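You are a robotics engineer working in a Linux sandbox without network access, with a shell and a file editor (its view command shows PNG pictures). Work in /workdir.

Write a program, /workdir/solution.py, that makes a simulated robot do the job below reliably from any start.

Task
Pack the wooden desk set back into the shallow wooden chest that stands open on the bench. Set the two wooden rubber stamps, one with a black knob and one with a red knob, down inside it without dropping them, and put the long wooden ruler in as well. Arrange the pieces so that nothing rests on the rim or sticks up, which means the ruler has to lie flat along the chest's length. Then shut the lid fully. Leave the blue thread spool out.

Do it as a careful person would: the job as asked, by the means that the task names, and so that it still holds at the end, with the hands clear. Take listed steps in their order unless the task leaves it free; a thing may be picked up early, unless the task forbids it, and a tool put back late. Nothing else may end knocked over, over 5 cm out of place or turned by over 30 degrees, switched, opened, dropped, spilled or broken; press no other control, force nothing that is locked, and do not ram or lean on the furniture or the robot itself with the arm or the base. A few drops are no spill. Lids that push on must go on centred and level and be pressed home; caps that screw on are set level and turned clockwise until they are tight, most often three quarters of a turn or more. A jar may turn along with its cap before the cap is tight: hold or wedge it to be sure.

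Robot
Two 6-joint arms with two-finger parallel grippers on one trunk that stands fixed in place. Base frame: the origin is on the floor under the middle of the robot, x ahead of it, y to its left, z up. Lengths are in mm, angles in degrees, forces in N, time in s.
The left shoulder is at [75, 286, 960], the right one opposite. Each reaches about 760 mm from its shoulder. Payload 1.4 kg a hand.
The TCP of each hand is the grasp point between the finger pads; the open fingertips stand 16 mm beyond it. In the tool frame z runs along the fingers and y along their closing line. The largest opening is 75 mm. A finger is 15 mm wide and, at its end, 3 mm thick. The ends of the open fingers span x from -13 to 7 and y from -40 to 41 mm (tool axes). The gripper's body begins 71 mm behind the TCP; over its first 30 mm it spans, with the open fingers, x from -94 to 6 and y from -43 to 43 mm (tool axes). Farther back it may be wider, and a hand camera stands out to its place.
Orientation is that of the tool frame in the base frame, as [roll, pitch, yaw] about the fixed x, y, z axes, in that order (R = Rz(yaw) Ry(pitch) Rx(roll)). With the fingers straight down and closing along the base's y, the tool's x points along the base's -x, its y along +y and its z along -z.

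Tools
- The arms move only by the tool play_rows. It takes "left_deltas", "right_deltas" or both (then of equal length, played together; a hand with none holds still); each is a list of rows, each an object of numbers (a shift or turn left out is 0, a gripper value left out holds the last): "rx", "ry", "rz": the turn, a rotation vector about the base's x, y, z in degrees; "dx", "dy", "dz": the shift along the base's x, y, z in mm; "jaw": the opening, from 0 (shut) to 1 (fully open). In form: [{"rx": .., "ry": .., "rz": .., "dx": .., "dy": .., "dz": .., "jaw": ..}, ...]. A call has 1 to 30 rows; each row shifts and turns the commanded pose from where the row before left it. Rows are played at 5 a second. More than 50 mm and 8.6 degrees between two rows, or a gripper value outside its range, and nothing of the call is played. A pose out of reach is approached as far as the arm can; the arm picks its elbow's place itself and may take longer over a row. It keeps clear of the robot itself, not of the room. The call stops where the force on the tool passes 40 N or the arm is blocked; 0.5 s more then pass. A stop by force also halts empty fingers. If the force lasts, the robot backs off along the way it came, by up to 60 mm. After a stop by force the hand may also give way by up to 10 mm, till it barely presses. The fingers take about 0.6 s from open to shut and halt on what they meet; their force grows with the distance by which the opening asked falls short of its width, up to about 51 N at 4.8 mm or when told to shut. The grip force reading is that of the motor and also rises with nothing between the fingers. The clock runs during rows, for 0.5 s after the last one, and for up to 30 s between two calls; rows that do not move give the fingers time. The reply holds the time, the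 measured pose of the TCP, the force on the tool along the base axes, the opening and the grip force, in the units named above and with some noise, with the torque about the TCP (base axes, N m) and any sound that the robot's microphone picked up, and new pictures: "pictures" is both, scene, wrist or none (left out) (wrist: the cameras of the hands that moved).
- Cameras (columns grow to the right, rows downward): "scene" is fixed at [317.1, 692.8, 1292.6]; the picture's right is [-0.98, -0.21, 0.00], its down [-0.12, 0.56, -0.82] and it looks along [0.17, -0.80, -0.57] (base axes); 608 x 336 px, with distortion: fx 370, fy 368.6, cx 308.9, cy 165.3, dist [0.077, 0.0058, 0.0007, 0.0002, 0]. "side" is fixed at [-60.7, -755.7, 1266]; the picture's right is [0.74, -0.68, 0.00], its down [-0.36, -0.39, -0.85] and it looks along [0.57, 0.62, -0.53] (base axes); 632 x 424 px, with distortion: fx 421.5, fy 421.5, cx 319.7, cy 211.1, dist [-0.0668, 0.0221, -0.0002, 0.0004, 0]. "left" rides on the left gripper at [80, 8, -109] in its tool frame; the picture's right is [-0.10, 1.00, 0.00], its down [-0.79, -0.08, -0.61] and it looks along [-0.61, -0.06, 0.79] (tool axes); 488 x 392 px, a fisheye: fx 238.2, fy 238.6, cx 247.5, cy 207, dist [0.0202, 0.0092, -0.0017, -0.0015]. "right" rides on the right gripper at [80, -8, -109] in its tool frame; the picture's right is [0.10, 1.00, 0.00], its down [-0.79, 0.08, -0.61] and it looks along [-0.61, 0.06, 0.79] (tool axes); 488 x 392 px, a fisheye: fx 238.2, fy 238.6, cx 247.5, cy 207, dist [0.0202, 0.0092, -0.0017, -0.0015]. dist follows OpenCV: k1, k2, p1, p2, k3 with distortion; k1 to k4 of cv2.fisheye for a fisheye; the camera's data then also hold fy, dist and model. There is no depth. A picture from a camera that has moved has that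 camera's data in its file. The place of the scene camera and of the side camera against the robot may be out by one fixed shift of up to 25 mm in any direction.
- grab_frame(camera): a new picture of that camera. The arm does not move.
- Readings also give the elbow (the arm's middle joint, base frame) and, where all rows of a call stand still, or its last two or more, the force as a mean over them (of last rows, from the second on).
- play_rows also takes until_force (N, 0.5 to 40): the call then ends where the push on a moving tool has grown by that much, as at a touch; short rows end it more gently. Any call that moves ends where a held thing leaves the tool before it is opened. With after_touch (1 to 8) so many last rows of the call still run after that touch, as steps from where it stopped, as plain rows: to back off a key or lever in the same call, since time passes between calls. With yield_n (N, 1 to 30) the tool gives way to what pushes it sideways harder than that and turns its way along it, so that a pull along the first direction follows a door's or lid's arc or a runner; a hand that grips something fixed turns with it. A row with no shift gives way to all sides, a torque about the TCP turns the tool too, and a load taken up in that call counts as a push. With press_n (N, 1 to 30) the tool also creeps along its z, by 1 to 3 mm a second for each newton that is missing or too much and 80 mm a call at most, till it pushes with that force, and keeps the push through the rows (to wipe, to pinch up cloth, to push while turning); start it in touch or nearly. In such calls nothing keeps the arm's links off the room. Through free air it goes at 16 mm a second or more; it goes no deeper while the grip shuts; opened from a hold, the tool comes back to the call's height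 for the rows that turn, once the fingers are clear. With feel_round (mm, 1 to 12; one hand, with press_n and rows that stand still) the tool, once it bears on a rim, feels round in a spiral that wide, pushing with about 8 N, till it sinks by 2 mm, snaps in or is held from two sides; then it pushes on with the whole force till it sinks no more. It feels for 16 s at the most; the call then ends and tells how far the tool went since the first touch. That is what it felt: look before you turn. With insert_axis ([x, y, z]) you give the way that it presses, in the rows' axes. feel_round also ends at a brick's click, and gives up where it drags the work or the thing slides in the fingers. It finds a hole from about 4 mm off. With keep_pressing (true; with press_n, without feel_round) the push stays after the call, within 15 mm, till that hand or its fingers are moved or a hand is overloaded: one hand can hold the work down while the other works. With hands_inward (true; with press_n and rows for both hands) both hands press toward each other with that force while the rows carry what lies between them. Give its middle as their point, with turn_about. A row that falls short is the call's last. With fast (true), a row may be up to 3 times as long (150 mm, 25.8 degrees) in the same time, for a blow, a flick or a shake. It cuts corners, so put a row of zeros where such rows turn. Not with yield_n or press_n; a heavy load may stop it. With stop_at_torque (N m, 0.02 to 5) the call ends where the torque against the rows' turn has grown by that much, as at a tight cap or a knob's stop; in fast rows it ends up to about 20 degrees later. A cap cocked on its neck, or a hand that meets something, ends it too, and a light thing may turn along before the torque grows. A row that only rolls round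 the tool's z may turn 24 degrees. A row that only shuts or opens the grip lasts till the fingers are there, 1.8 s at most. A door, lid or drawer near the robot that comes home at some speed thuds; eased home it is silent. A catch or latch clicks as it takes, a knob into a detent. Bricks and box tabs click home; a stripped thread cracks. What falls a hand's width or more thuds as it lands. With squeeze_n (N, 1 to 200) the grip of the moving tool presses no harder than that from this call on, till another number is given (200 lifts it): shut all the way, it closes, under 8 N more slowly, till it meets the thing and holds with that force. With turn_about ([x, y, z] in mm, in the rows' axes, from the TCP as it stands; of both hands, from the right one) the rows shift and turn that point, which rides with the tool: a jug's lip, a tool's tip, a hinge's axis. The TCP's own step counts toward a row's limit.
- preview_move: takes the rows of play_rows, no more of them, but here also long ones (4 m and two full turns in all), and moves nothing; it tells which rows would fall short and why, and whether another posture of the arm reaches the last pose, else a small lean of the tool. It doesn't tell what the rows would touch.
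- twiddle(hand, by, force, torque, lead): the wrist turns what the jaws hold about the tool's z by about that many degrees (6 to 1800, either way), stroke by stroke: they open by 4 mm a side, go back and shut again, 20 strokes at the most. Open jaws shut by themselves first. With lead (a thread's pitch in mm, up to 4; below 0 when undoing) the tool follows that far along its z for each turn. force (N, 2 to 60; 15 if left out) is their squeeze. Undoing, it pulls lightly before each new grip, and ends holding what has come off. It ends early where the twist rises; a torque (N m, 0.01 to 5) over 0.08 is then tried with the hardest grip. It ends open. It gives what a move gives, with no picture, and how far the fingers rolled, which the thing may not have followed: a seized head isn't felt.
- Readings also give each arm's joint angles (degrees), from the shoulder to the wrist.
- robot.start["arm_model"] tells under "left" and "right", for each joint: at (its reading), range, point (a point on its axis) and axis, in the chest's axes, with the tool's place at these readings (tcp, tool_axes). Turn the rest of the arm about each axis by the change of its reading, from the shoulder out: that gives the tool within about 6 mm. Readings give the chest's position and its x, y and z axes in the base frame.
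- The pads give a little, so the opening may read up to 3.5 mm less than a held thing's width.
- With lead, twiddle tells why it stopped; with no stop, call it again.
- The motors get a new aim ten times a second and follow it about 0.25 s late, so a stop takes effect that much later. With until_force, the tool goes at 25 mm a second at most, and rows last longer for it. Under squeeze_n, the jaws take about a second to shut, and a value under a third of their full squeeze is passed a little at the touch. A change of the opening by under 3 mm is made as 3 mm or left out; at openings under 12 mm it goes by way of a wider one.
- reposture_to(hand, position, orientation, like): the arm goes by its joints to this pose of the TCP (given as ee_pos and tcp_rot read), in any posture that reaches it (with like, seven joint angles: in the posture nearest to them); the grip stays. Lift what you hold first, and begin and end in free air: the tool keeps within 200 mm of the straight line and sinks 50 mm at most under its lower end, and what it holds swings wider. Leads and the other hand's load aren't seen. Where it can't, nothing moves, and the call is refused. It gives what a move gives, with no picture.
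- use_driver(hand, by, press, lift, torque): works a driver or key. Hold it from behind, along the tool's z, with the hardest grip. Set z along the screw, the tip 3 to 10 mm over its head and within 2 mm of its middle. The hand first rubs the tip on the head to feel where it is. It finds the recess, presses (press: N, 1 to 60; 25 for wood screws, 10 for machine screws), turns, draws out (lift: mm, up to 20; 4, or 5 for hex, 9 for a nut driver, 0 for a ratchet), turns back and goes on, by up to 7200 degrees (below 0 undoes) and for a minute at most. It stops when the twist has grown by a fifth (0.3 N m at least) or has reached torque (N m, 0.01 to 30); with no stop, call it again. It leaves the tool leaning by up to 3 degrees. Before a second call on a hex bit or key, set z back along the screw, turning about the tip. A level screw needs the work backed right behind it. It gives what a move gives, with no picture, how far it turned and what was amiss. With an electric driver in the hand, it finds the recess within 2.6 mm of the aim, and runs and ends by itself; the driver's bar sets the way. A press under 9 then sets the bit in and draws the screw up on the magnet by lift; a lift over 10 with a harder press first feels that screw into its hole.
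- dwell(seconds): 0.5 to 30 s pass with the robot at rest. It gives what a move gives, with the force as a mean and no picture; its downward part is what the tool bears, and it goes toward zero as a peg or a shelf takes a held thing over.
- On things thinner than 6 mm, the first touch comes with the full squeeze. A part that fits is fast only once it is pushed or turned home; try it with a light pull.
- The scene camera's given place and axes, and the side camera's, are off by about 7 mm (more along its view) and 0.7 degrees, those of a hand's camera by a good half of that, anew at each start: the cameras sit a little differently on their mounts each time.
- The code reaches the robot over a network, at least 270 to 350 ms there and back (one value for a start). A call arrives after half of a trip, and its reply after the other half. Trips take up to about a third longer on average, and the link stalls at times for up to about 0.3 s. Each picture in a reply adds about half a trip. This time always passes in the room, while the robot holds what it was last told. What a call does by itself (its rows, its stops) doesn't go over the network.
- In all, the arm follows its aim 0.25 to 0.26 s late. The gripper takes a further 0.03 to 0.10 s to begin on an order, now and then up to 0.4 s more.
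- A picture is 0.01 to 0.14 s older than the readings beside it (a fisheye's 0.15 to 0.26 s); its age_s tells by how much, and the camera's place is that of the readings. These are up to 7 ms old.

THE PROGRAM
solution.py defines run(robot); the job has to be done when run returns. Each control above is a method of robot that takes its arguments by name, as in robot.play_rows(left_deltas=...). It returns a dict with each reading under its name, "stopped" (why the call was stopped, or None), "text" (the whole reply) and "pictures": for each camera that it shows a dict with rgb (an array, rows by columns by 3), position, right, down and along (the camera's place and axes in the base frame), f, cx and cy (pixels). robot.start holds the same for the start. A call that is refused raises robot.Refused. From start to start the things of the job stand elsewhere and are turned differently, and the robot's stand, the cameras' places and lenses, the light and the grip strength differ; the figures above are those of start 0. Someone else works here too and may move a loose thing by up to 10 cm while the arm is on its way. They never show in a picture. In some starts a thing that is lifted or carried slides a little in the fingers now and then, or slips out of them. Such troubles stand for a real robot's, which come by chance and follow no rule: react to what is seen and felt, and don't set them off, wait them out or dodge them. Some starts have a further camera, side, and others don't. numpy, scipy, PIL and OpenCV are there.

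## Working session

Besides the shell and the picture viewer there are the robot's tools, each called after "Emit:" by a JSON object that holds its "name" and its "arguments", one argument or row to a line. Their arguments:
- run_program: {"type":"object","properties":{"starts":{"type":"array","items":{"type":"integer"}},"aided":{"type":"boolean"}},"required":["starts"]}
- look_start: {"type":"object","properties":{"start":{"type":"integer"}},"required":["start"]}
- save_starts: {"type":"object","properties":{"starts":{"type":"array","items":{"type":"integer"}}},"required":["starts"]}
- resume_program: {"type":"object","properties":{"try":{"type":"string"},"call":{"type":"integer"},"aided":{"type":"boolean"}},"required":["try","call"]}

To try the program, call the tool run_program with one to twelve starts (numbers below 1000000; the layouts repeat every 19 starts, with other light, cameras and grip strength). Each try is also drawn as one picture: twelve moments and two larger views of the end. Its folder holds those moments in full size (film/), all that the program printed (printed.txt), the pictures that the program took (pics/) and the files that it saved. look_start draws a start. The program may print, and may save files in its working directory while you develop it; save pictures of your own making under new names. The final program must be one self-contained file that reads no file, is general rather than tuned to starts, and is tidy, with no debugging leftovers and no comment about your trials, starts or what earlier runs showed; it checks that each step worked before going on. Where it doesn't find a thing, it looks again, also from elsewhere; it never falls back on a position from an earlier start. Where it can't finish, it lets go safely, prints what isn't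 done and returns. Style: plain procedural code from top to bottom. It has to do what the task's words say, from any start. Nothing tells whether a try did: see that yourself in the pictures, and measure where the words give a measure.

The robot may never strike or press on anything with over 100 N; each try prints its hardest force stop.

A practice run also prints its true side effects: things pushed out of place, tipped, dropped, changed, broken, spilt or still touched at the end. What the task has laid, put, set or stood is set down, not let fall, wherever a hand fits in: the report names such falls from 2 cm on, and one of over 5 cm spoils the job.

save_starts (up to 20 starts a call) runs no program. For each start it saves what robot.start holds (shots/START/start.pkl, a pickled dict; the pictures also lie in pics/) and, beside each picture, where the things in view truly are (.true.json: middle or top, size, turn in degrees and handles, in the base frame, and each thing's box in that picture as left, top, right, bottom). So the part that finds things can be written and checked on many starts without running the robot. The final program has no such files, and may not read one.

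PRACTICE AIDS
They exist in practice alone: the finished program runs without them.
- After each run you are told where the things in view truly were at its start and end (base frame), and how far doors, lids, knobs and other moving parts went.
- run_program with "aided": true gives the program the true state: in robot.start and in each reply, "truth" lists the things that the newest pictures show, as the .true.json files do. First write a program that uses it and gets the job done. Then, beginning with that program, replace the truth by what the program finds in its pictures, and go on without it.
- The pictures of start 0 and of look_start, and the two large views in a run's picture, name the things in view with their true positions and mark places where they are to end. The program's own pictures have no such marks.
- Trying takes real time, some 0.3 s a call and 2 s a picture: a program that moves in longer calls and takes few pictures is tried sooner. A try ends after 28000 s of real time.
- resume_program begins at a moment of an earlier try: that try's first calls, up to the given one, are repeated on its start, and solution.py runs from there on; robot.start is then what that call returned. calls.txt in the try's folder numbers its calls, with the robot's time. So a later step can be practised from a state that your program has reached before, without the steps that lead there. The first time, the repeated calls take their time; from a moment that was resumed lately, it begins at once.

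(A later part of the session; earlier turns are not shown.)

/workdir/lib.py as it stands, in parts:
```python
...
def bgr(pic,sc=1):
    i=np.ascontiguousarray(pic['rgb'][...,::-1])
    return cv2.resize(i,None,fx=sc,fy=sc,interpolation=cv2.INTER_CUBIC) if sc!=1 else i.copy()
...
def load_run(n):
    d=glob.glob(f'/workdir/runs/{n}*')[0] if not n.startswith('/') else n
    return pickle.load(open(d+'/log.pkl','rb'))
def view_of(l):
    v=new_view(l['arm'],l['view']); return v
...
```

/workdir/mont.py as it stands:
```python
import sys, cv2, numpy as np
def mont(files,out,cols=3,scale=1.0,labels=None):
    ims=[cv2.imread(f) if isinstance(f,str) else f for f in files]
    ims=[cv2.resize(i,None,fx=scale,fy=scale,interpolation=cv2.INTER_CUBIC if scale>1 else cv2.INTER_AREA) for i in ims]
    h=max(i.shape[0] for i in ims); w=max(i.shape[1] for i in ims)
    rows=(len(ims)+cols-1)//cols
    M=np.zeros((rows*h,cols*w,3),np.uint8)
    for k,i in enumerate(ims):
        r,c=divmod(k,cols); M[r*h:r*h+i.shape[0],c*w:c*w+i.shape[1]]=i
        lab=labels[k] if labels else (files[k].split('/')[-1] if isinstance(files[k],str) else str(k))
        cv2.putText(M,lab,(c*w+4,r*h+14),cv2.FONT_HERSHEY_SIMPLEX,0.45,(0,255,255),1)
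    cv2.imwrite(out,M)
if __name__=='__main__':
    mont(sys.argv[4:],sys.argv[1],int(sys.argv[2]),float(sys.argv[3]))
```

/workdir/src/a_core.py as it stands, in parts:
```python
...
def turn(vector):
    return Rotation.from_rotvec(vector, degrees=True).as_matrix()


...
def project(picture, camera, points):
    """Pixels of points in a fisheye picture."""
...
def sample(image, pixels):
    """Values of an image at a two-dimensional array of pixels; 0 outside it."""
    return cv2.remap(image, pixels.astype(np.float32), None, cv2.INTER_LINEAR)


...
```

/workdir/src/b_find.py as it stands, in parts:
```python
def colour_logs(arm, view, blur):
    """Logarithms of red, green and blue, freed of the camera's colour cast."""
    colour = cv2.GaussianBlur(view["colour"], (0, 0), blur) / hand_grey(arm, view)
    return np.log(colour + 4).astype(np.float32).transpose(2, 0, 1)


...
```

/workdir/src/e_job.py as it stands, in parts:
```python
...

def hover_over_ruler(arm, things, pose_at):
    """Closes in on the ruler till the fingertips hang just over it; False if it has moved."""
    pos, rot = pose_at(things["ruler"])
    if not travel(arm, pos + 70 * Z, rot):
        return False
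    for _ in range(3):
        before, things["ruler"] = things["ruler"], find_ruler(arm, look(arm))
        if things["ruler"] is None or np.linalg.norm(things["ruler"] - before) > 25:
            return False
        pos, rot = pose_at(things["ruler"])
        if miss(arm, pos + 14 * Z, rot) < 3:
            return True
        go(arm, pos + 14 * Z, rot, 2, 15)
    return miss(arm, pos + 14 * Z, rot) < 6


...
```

View /workdir/v/m.png

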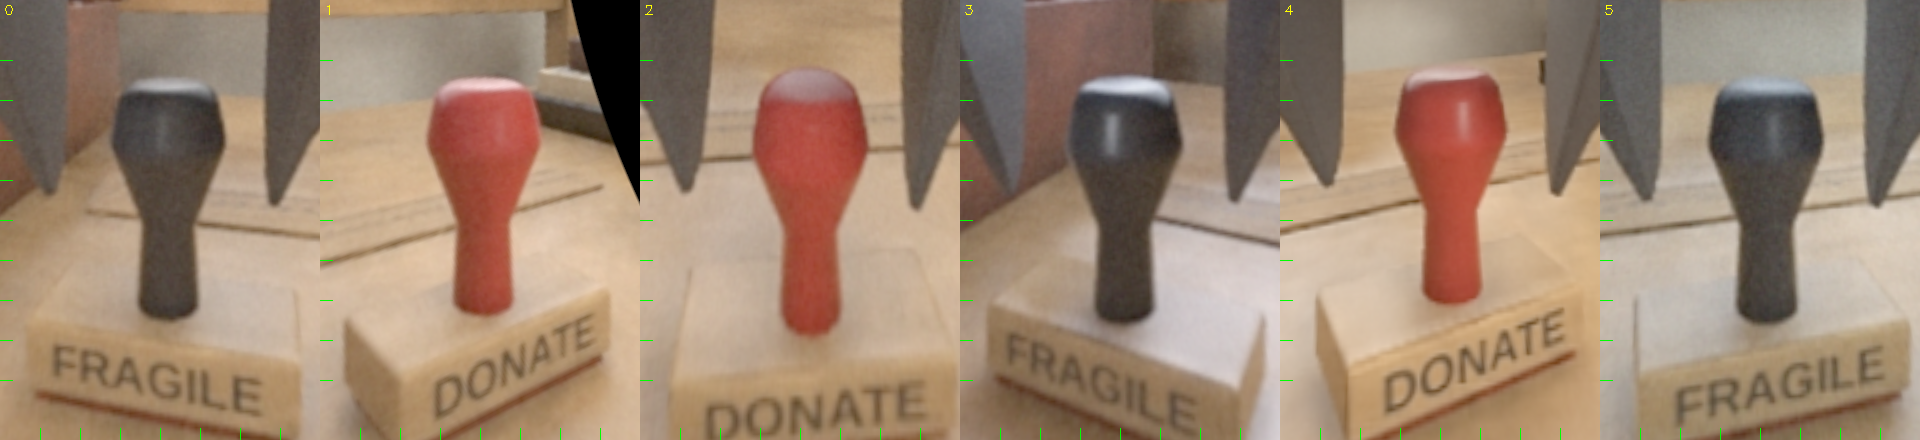

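```bash
cd /workdir && cat > t20.py <<'E'
from lib import *
ims=[]
for r,i in [('012_start0',11),('012_start0',17),('012_start2',17),('012_start5',16),('012_start7',16),('012_start12',6)]:
    l=load_run(r)['looks'][i]; v=view_of(l)
    R,G,B=colour_logs(l['arm'],v,1.0)
    f=lambda a,lo,hi: cv2.applyColorMap((np.clip((a-lo)/(hi-lo),0,1)*255).astype(np.uint8),cv2.COLORMAP_TURBO)[:260]
    ims+=[bgr(v)[:260],f(R-G,-.2,.8),f(R-2*G+B,-.3,1.5),f(G,2.5,5.5)]
mont(ims,'v/m.png',4)
E
python3 t20.py
```

```text
(no output)
```

View /workdir/v/m.png

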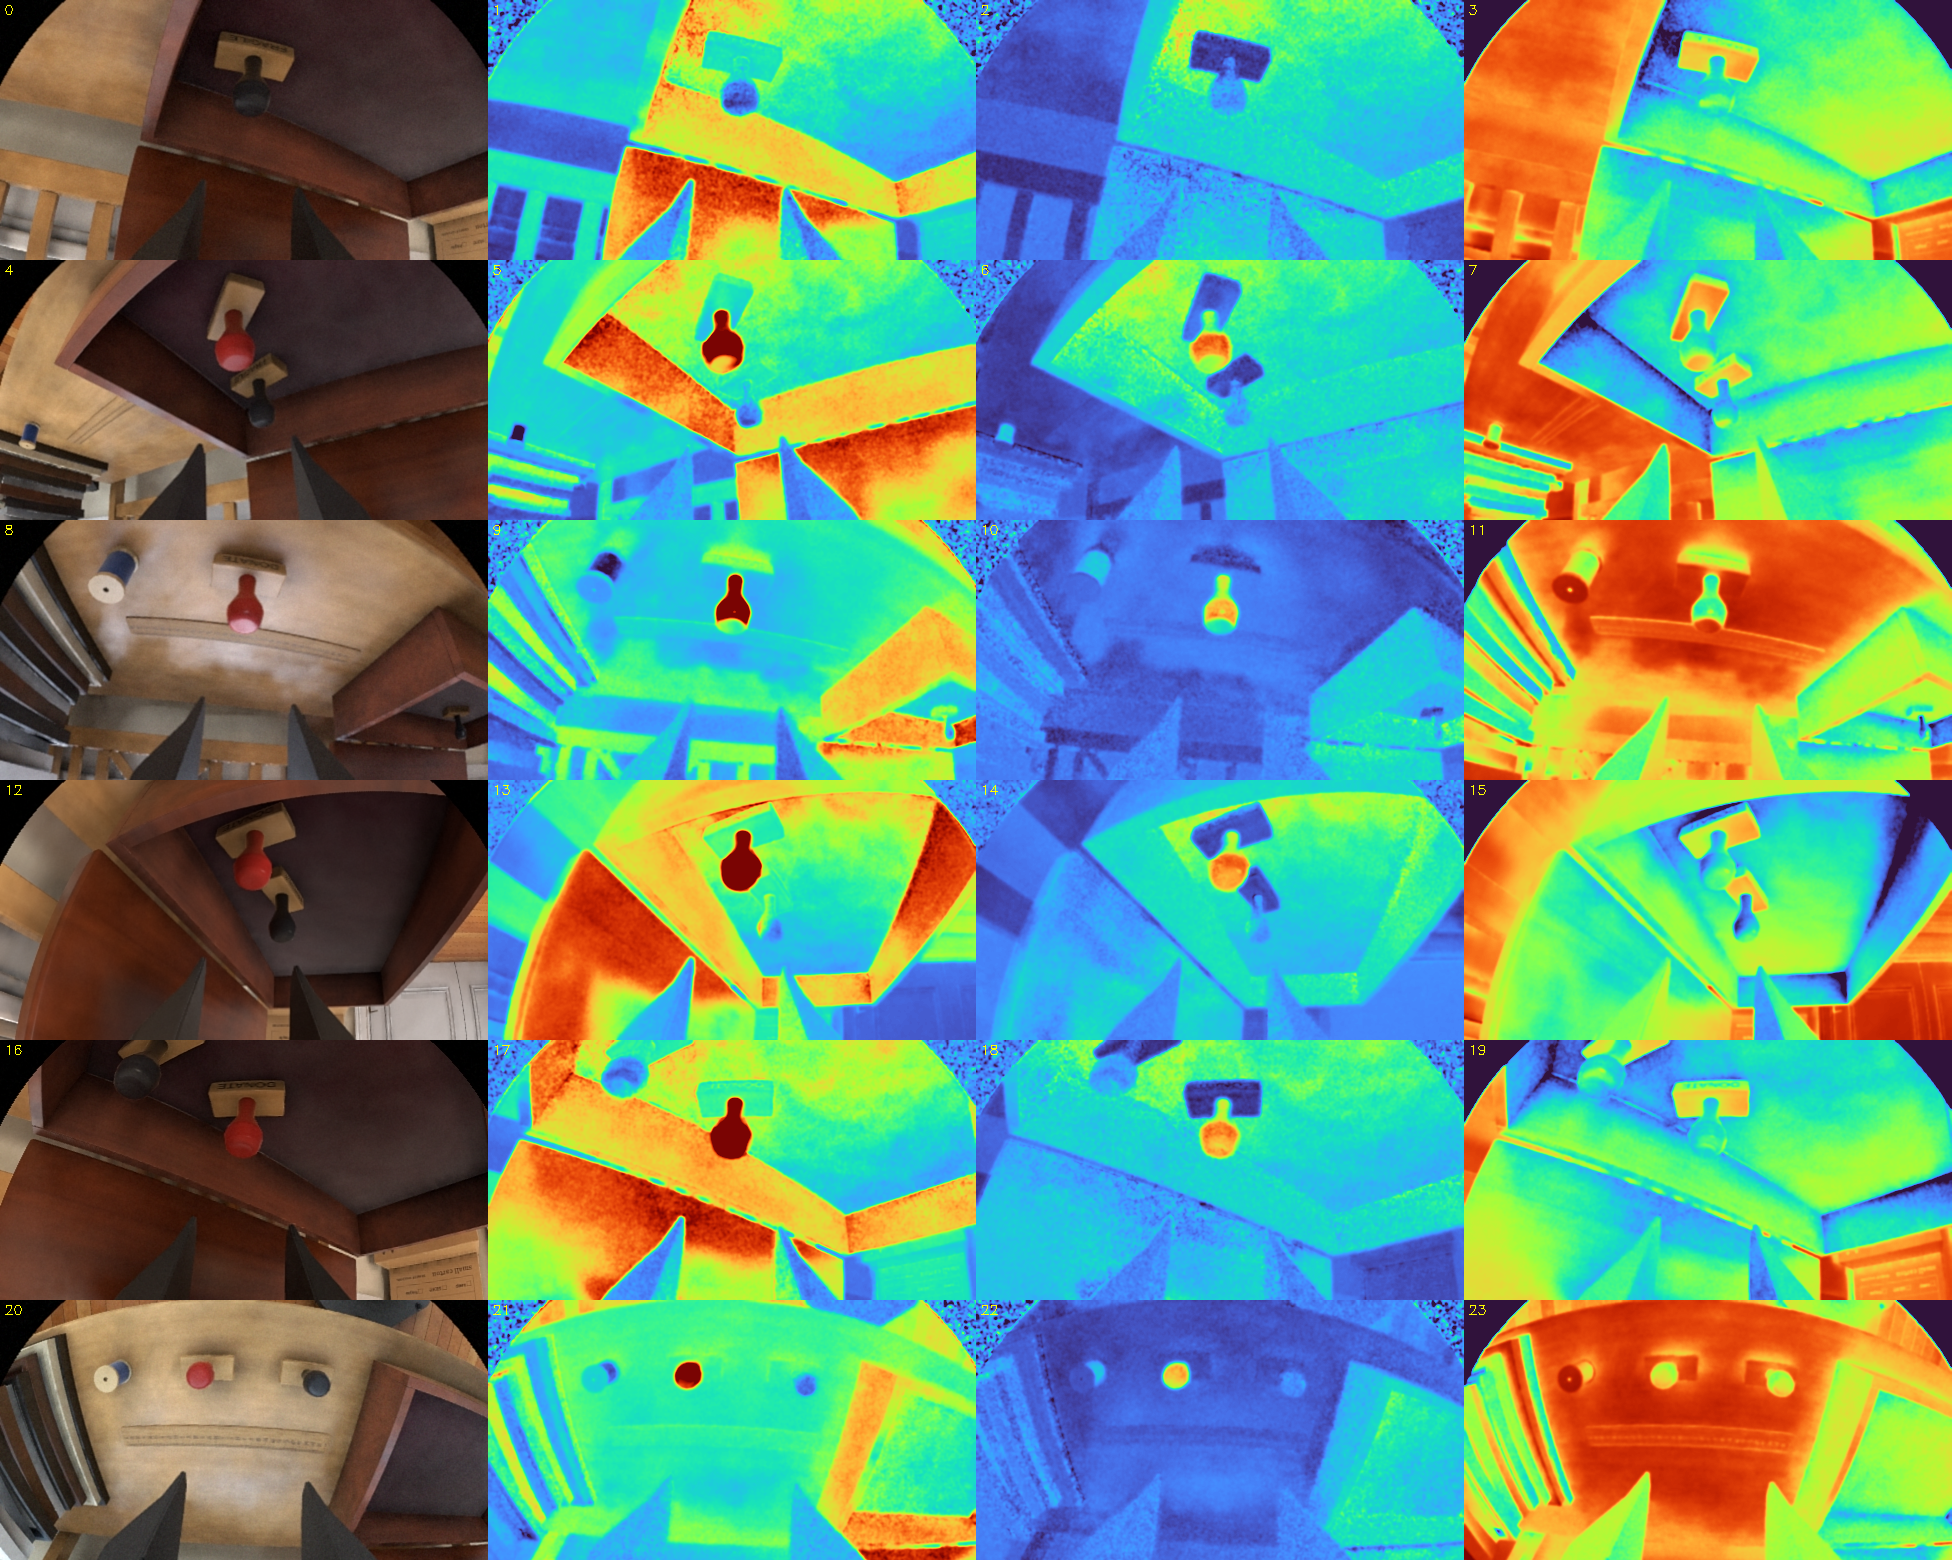

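```bash
cd /workdir && cat > t21.py <<'E'
from lib import *
ims=[]
for r,i in [('012_start0',22),('012_start0',23),('012_start0',24),('012_start0',26),('012_start0',27),('012_start2',28),('012_start2',30),('012_start2',32),('012_start6',17),('012_start6',19)]:
    l=load_run(r)['looks'][i]; v=view_of(l); cam=v['camera']
    y,x=np.meshgrid(np.arange(-680,-200,1.25),np.arange(-190,190,1.25))
    P=np.dstack([x,y,0*x+3])
    uv=project(v,cam,P)
    im=sample(v['colour'],uv)[...,::-1].astype(np.uint8).copy()
    t=l['truth']['ruler']; h=turn(t['yaw']*Z)
    for a in(-156,156):
        for b in(-17,17):
            q=t['p']+h@[a,b,0]; cv2.circle(im,(int((q[1]+680)/1.25),int((q[0]+190)/1.25)),2,(0,255,0),-1)
    ims.append([cv2.resize(bgr(v),(384,304),interpolation=cv2.INTER_AREA),im])
mont([a[0] for a in ims[:5]]+[a[1] for a in ims[:5]]+[a[0] for a in ims[5:]]+[a[1] for a in ims[5:]],'v/m.png',5)
E
python3 t21.py
```

```text
(no output)
```

View /workdir/v/m.png

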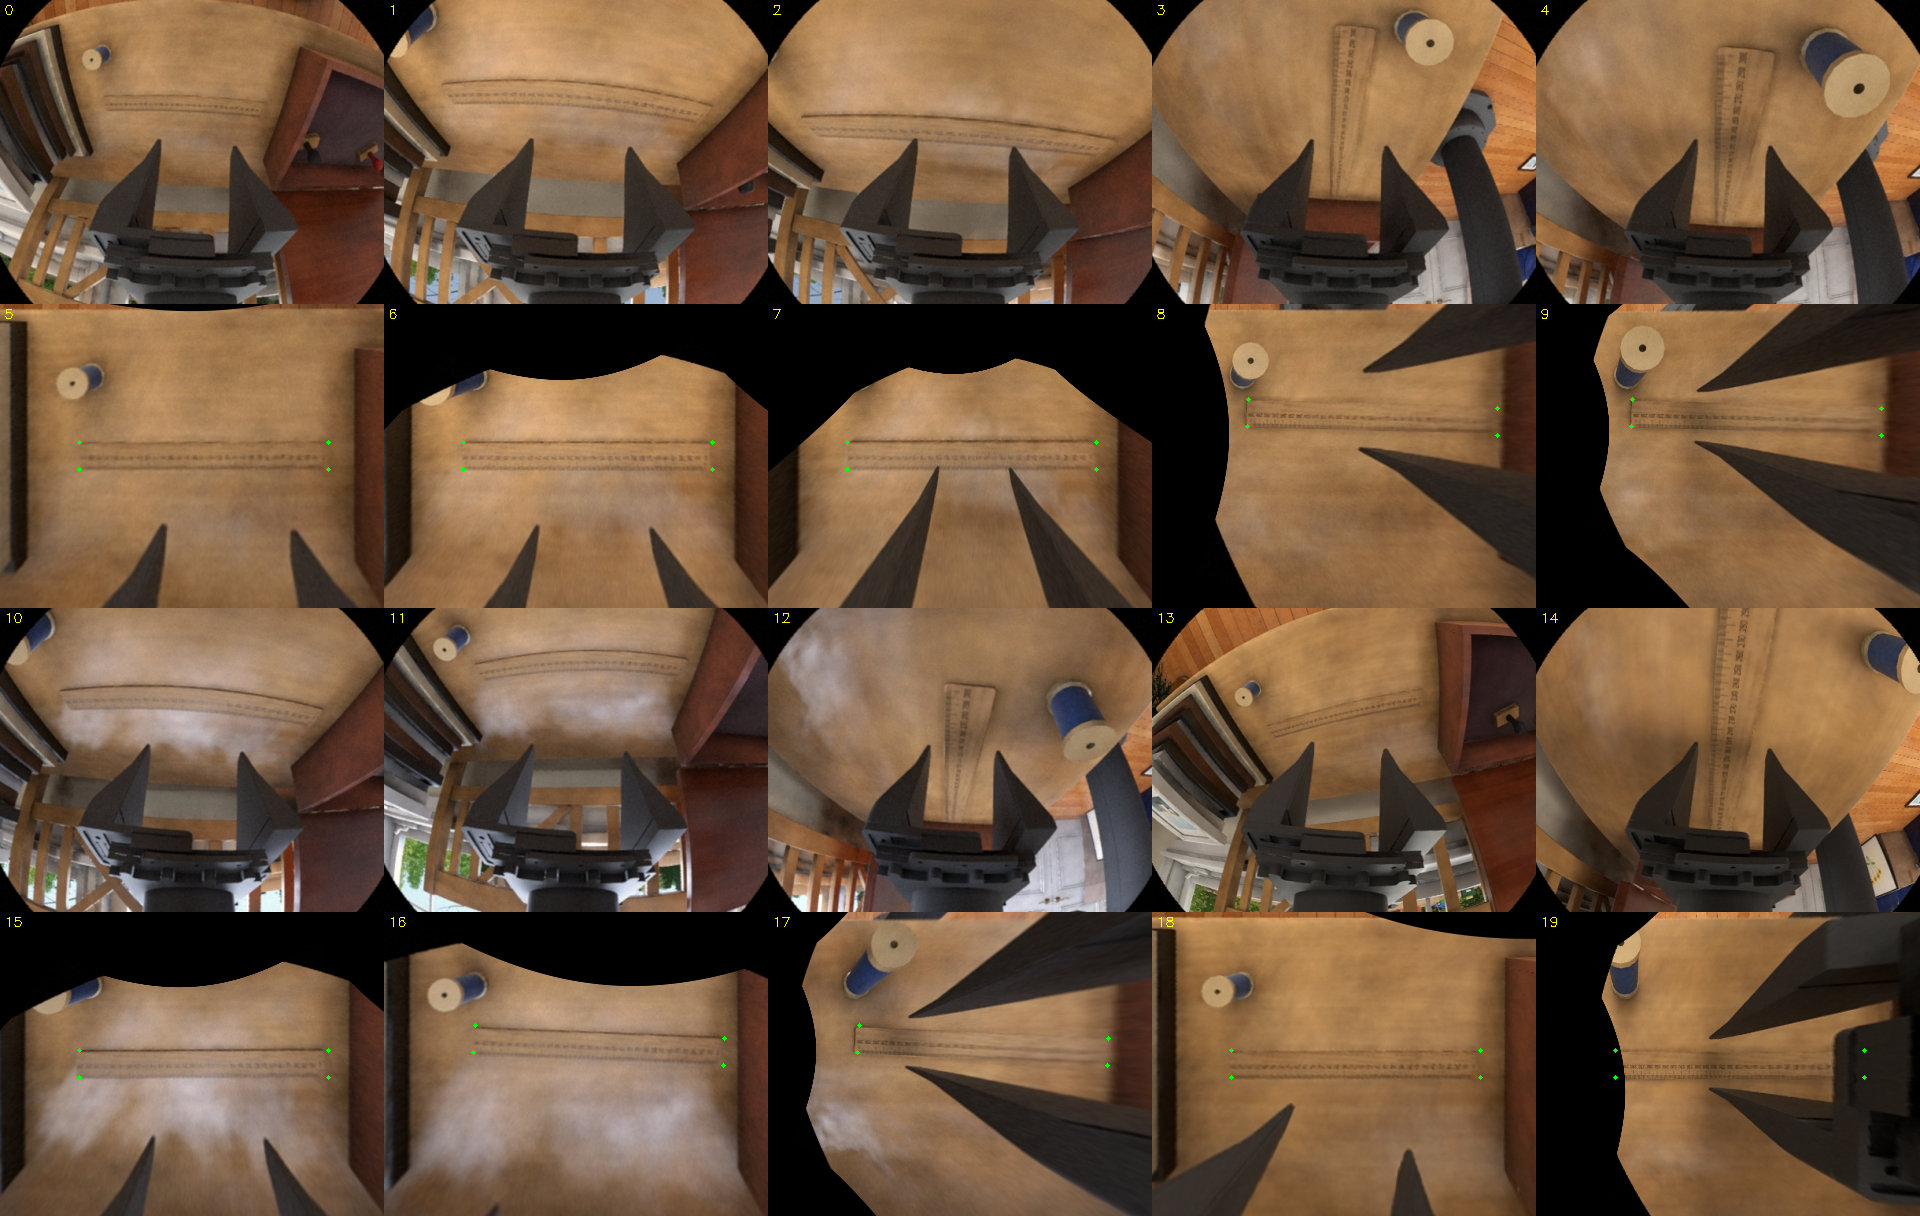

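```bash
cd /workdir && cat > t22.py <<'E'
from lib import *
import matplotlib; matplotlib.use('Agg'); import matplotlib.pyplot as plt
fig,ax=plt.subplots(2,2,figsize=(15,8)); ims=[]
for r in ['012_start0','012_start2','012_start5','012_start6','012_start7','012_start12']:
  for i,l in enumerate(load_run(r)['looks']):
    if l['caller'] not in('hover_over_ruler','look_at') or i<6: continue
    v=view_of(l); cam=v['camera']; t=l['truth']['ruler']; h=turn(t['yaw']*Z)
    a,b=np.meshgrid(np.arange(-190,190,.5),np.arange(-35,35.1,.5))
    P=np.r_[t['p'][:2],3]+a[...,None]*h[:,0]+b[...,None]*h[:,1]
    uv=project(v,cam,P); g=np.log(sample(v['colour'],uv)[...,1]+4); f=sample(v['free'],uv)>.9
    m=f&(np.abs(a)<150); pr=(g*m).sum(1)/m.sum(1).clip(1); pr-=np.median(pr)
    along=abs(l['view']['camera'][1][:,0]@h[:,0])<.5
    ax[0,int(along)].plot(b[:,0],pr.clip(-.5,.2),lw=.7)
    m=f&(b>-1)&(b<17); pr=(g*m).sum(0)/m.sum(0).clip(1); m=f&(abs(b)>23); pr-=(g*m).sum(0)/m.sum(0).clip(1)
    ax[1,int(along)].plot(a[0],np.convolve(pr,np.ones(5)/5,'same').clip(-.4,.3),lw=.5)
    if len(ims)<12 and (i%2 or along): ims.append(sample(v['colour'],uv)[...,::-1].astype(np.uint8))
for a in ax.ravel(): a.grid()
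plt.tight_layout(); plt.savefig('v/p.png',dpi=80); mont(ims,'v/m.png',2)
mont(['v/p.png','v/m.png'],'v/m.png',1,labels=['',''])
E
python3 t22.py
```

```text
Traceback (most recent call last):
  File "/workdir/t22.py", line 2, in <module>
    import matplotlib; matplotlib.use('Agg'); import matplotlib.pyplot as plt
    ^^^^^^^^^^^^^^^^^
ModuleNotFoundError: No module named 'matplotlib'
```

View /workdir/v/m.png

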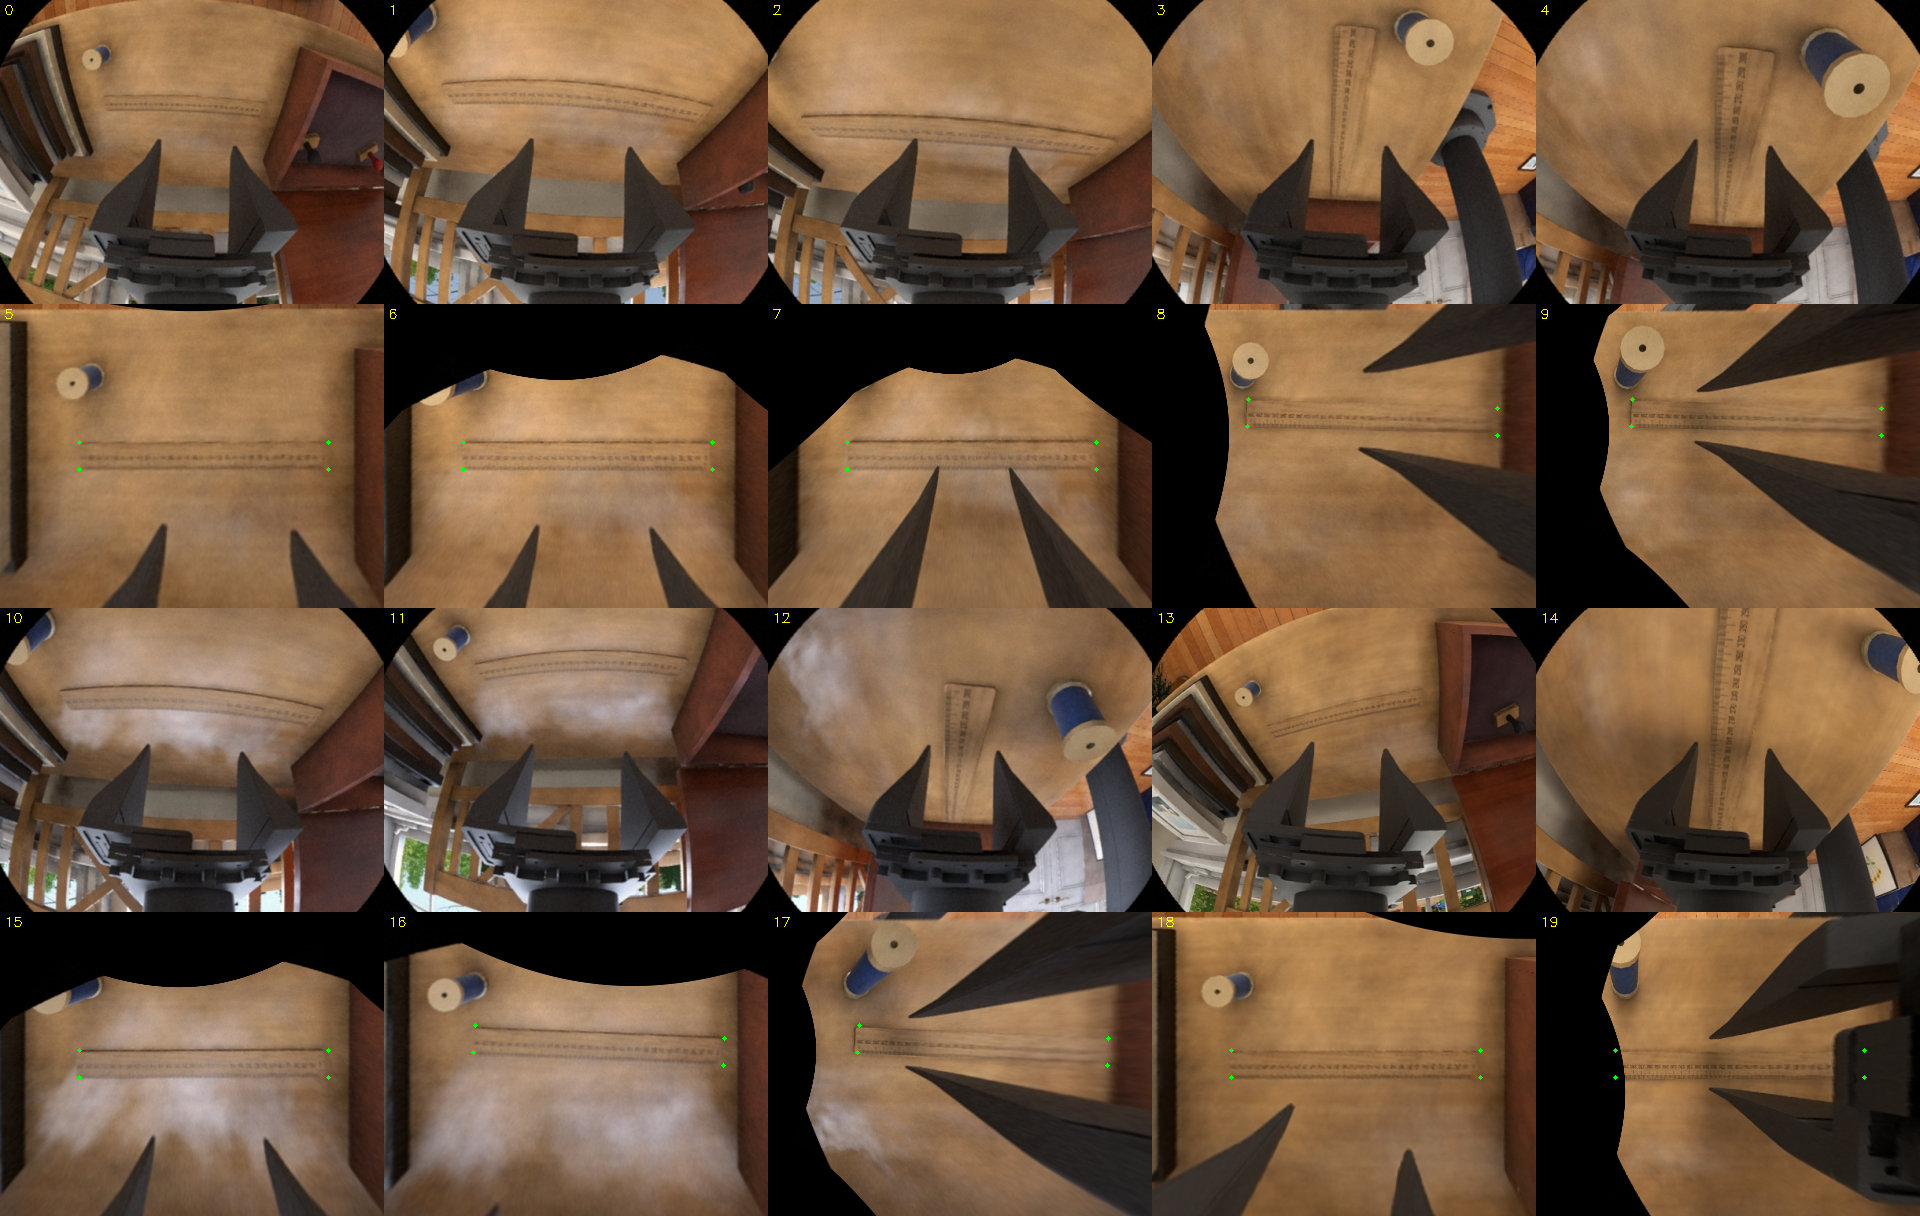

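```bash
cd /workdir && cat > t22.py <<'E'
from lib import *
ims=[]
print(' '*22,' '.join('%3d'%x for x in range(-24,25,2)))
for r in ['012_start0','012_start2','012_start5','012_start6','012_start7','012_start12']:
  for i,l in enumerate(load_run(r)['looks']):
    if l['caller'] not in('hover_over_ruler','look_at') or i<7: continue
    v=view_of(l); cam=v['camera']; t=l['truth']['ruler']; h=turn(t['yaw']*Z)
    a,b=np.meshgrid(np.arange(-190,190,.5),np.arange(-35,35.1,.5))
    P=np.r_[t['p'][:2],3]+a[...,None]*h[:,0]+b[...,None]*h[:,1]
    uv=project(v,cam,P); g=np.log(sample(v['colour'],uv)[...,1]+4); f=sample(v['free'],uv)>.9
    m=f&(np.abs(a)<150); pr=(g*m).sum(1)/m.sum(1).clip(1); pr-=np.median(pr)
    along=abs(l['view']['camera'][1][:,0]@h[:,0])<.5
    print('%-12s %2d %d %4d'%(r,i,along,cam[0][2]),' '.join('%3d'%(100*pr[int((x+35)*2)-1:int((x+35)*2)+2].mean()) for x in range(-24,25,2)))
    if len(ims)<10 and (i%2 or along): ims.append(sample(v['colour'],uv)[...,::-1].astype(np.uint8))
mont(ims,'v/m.png',2)
E
python3 t22.py
```

```text
                       -24 -22 -20 -18 -16 -14 -12 -10  -8  -6  -4  -2   0   2   4   6   8  10  12  14  16  18  20  22  24
012_start0   22 0  313   6   5   2 -10 -12  -6  -2   0   0   0   0  -3 -11 -14  -8  -1  -1  -5 -14 -22 -14  -1   1   0   0
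012_start0   23 0  147   7   0  -6 -30 -10   0   1   1   2   2   1   0  -8 -12  -9  -1  -1  -2  -8 -18 -17  -4   0   0   0
012_start0   24 0   92   0  -5 -33 -31  -5   0   1   1   1   1   1   0  -8 -10  -8  -1  -2  -4 -10 -17 -12   0   3   3   2
012_start0   26 1  166   3   0  -2  -4   0   2   2   1   1   1   0  -8 -17 -14  -2  -2  -5 -12 -25 -24 -15  -8  -5  -2   0
012_start0   27 1  110   5   2   0  -2  -2   0   0   0   0   0  -2  -9 -17 -16  -5  -3  -5 -11 -22 -23 -17  -8  -5  -1   1
012_start2   27 0  320   6   5   1 -13 -18  -7  -2   0   0   0   0  -3  -9 -13  -9  -3  -2  -5 -11 -16 -10   0   2   2   2
012_start2   28 0  153   3  -2 -14 -45 -18  -2   0   0   0   0   0  -2  -7  -8  -6  -1  -1  -2  -7 -10  -5   5   9  10  10
012_start2   29 0   97  -1  -9 -42 -52 -15  -1   0   0   0   0   0  -2  -5  -5  -3  -1  -1  -3  -6  -8  -3   6  10  10   9
012_start2   31 1  161   1   0  -2  -6  -4   2   3   3   4   4   3   0 -11 -14  -7   0   0  -3 -12 -19 -13  -7  -5  -3  -1
012_start2   32 1  106   1   0  -2  -5  -7   0   1   1   1   2   1  -1 -11 -15 -10   0   0  -2 -11 -20 -15  -5  -5  -2   1
012_start5   17 0  315   9   8   6  -1  -5  -2   0   2   3   4   4   1  -7 -13  -8   0   0  -1 -11 -22 -18  -4   0   0  -1
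012_start5   18 1  186   8   6   4   1   1   1   3   3   3   3   3   2  -8 -15 -15  -1  -1  -3  -7 -24 -28 -25 -15 -12  -7
012_start5   19 1  130  12   9   6   1   0  -1   0   0   0   0  -1  -2 -15 -19 -18  -4  -5  -6 -11 -26 -29 -25 -17 -11  -5
012_start6   17 0  320  11   9   9   4  -8  -5   0   2   3   4   4   4  -2 -12 -14  -3   1   0  -4 -19 -23  -9   0   0  -1
012_start6   18 1  189   9   6   4   0   0   3   5   5   5   5   4   3  -9 -14 -11   0   0  -1  -7 -21 -22 -17 -12  -9  -5
012_start6   19 1  132  12  10   6   1  -2   0   1   1   1   1   0   0  -5 -18 -19  -4  -1  -3  -4 -21 -24 -24 -15 -10  -6
012_start7   17 0  311   7   5   5   1 -14  -9  -4   0   1   1   2   1  -3 -13 -15  -7   0  -1  -4 -18 -23 -11   0   0   0
012_start7   18 1  177   7   5   3   0  -2  -5   0   2   3   2   3   2   1  -5 -14 -15  -2   0  -1  -4 -20 -21 -16 -10  -7
012_start7   19 1  122   5   4   0  -5  -7  -4  -2   0   0   1   2   1   0 -12 -12  -8   1   2   4   1  -7 -14 -22 -15  -2
012_start7   21 1  177   2  -1  -7  -8  -5  -2   0   0   0   1   0   0 -10 -16 -12  -3  -1  -2  -9 -21 -23 -13  -5  -2   0
012_start7   22 1  118   4   2  -5  -9  -6  -4   0   0   0   1   0   0  -6 -15 -16  -3   0   0  -2 -17 -21 -17  -6  -1   1
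012_start12  17 0  318   8   7   7  -3 -17  -9  -3  -1   0   0   0  -1  -7 -12 -10  -4  -2  -2  -7 -16 -15  -2   4   4   4
012_start12  18 1  189   6   4   2   0  -6  -6  -1   0   0   0   0   0  -1 -14 -16  -7   0   0  -1 -12 -19 -18  -8  -5  -3
012_start12  19 1  133  12  11   8   3  -1  -6  -2   0   0   0   0  -1  -2 -17 -17 -10   0   0   0 -10 -19 -15   0   3   6
```

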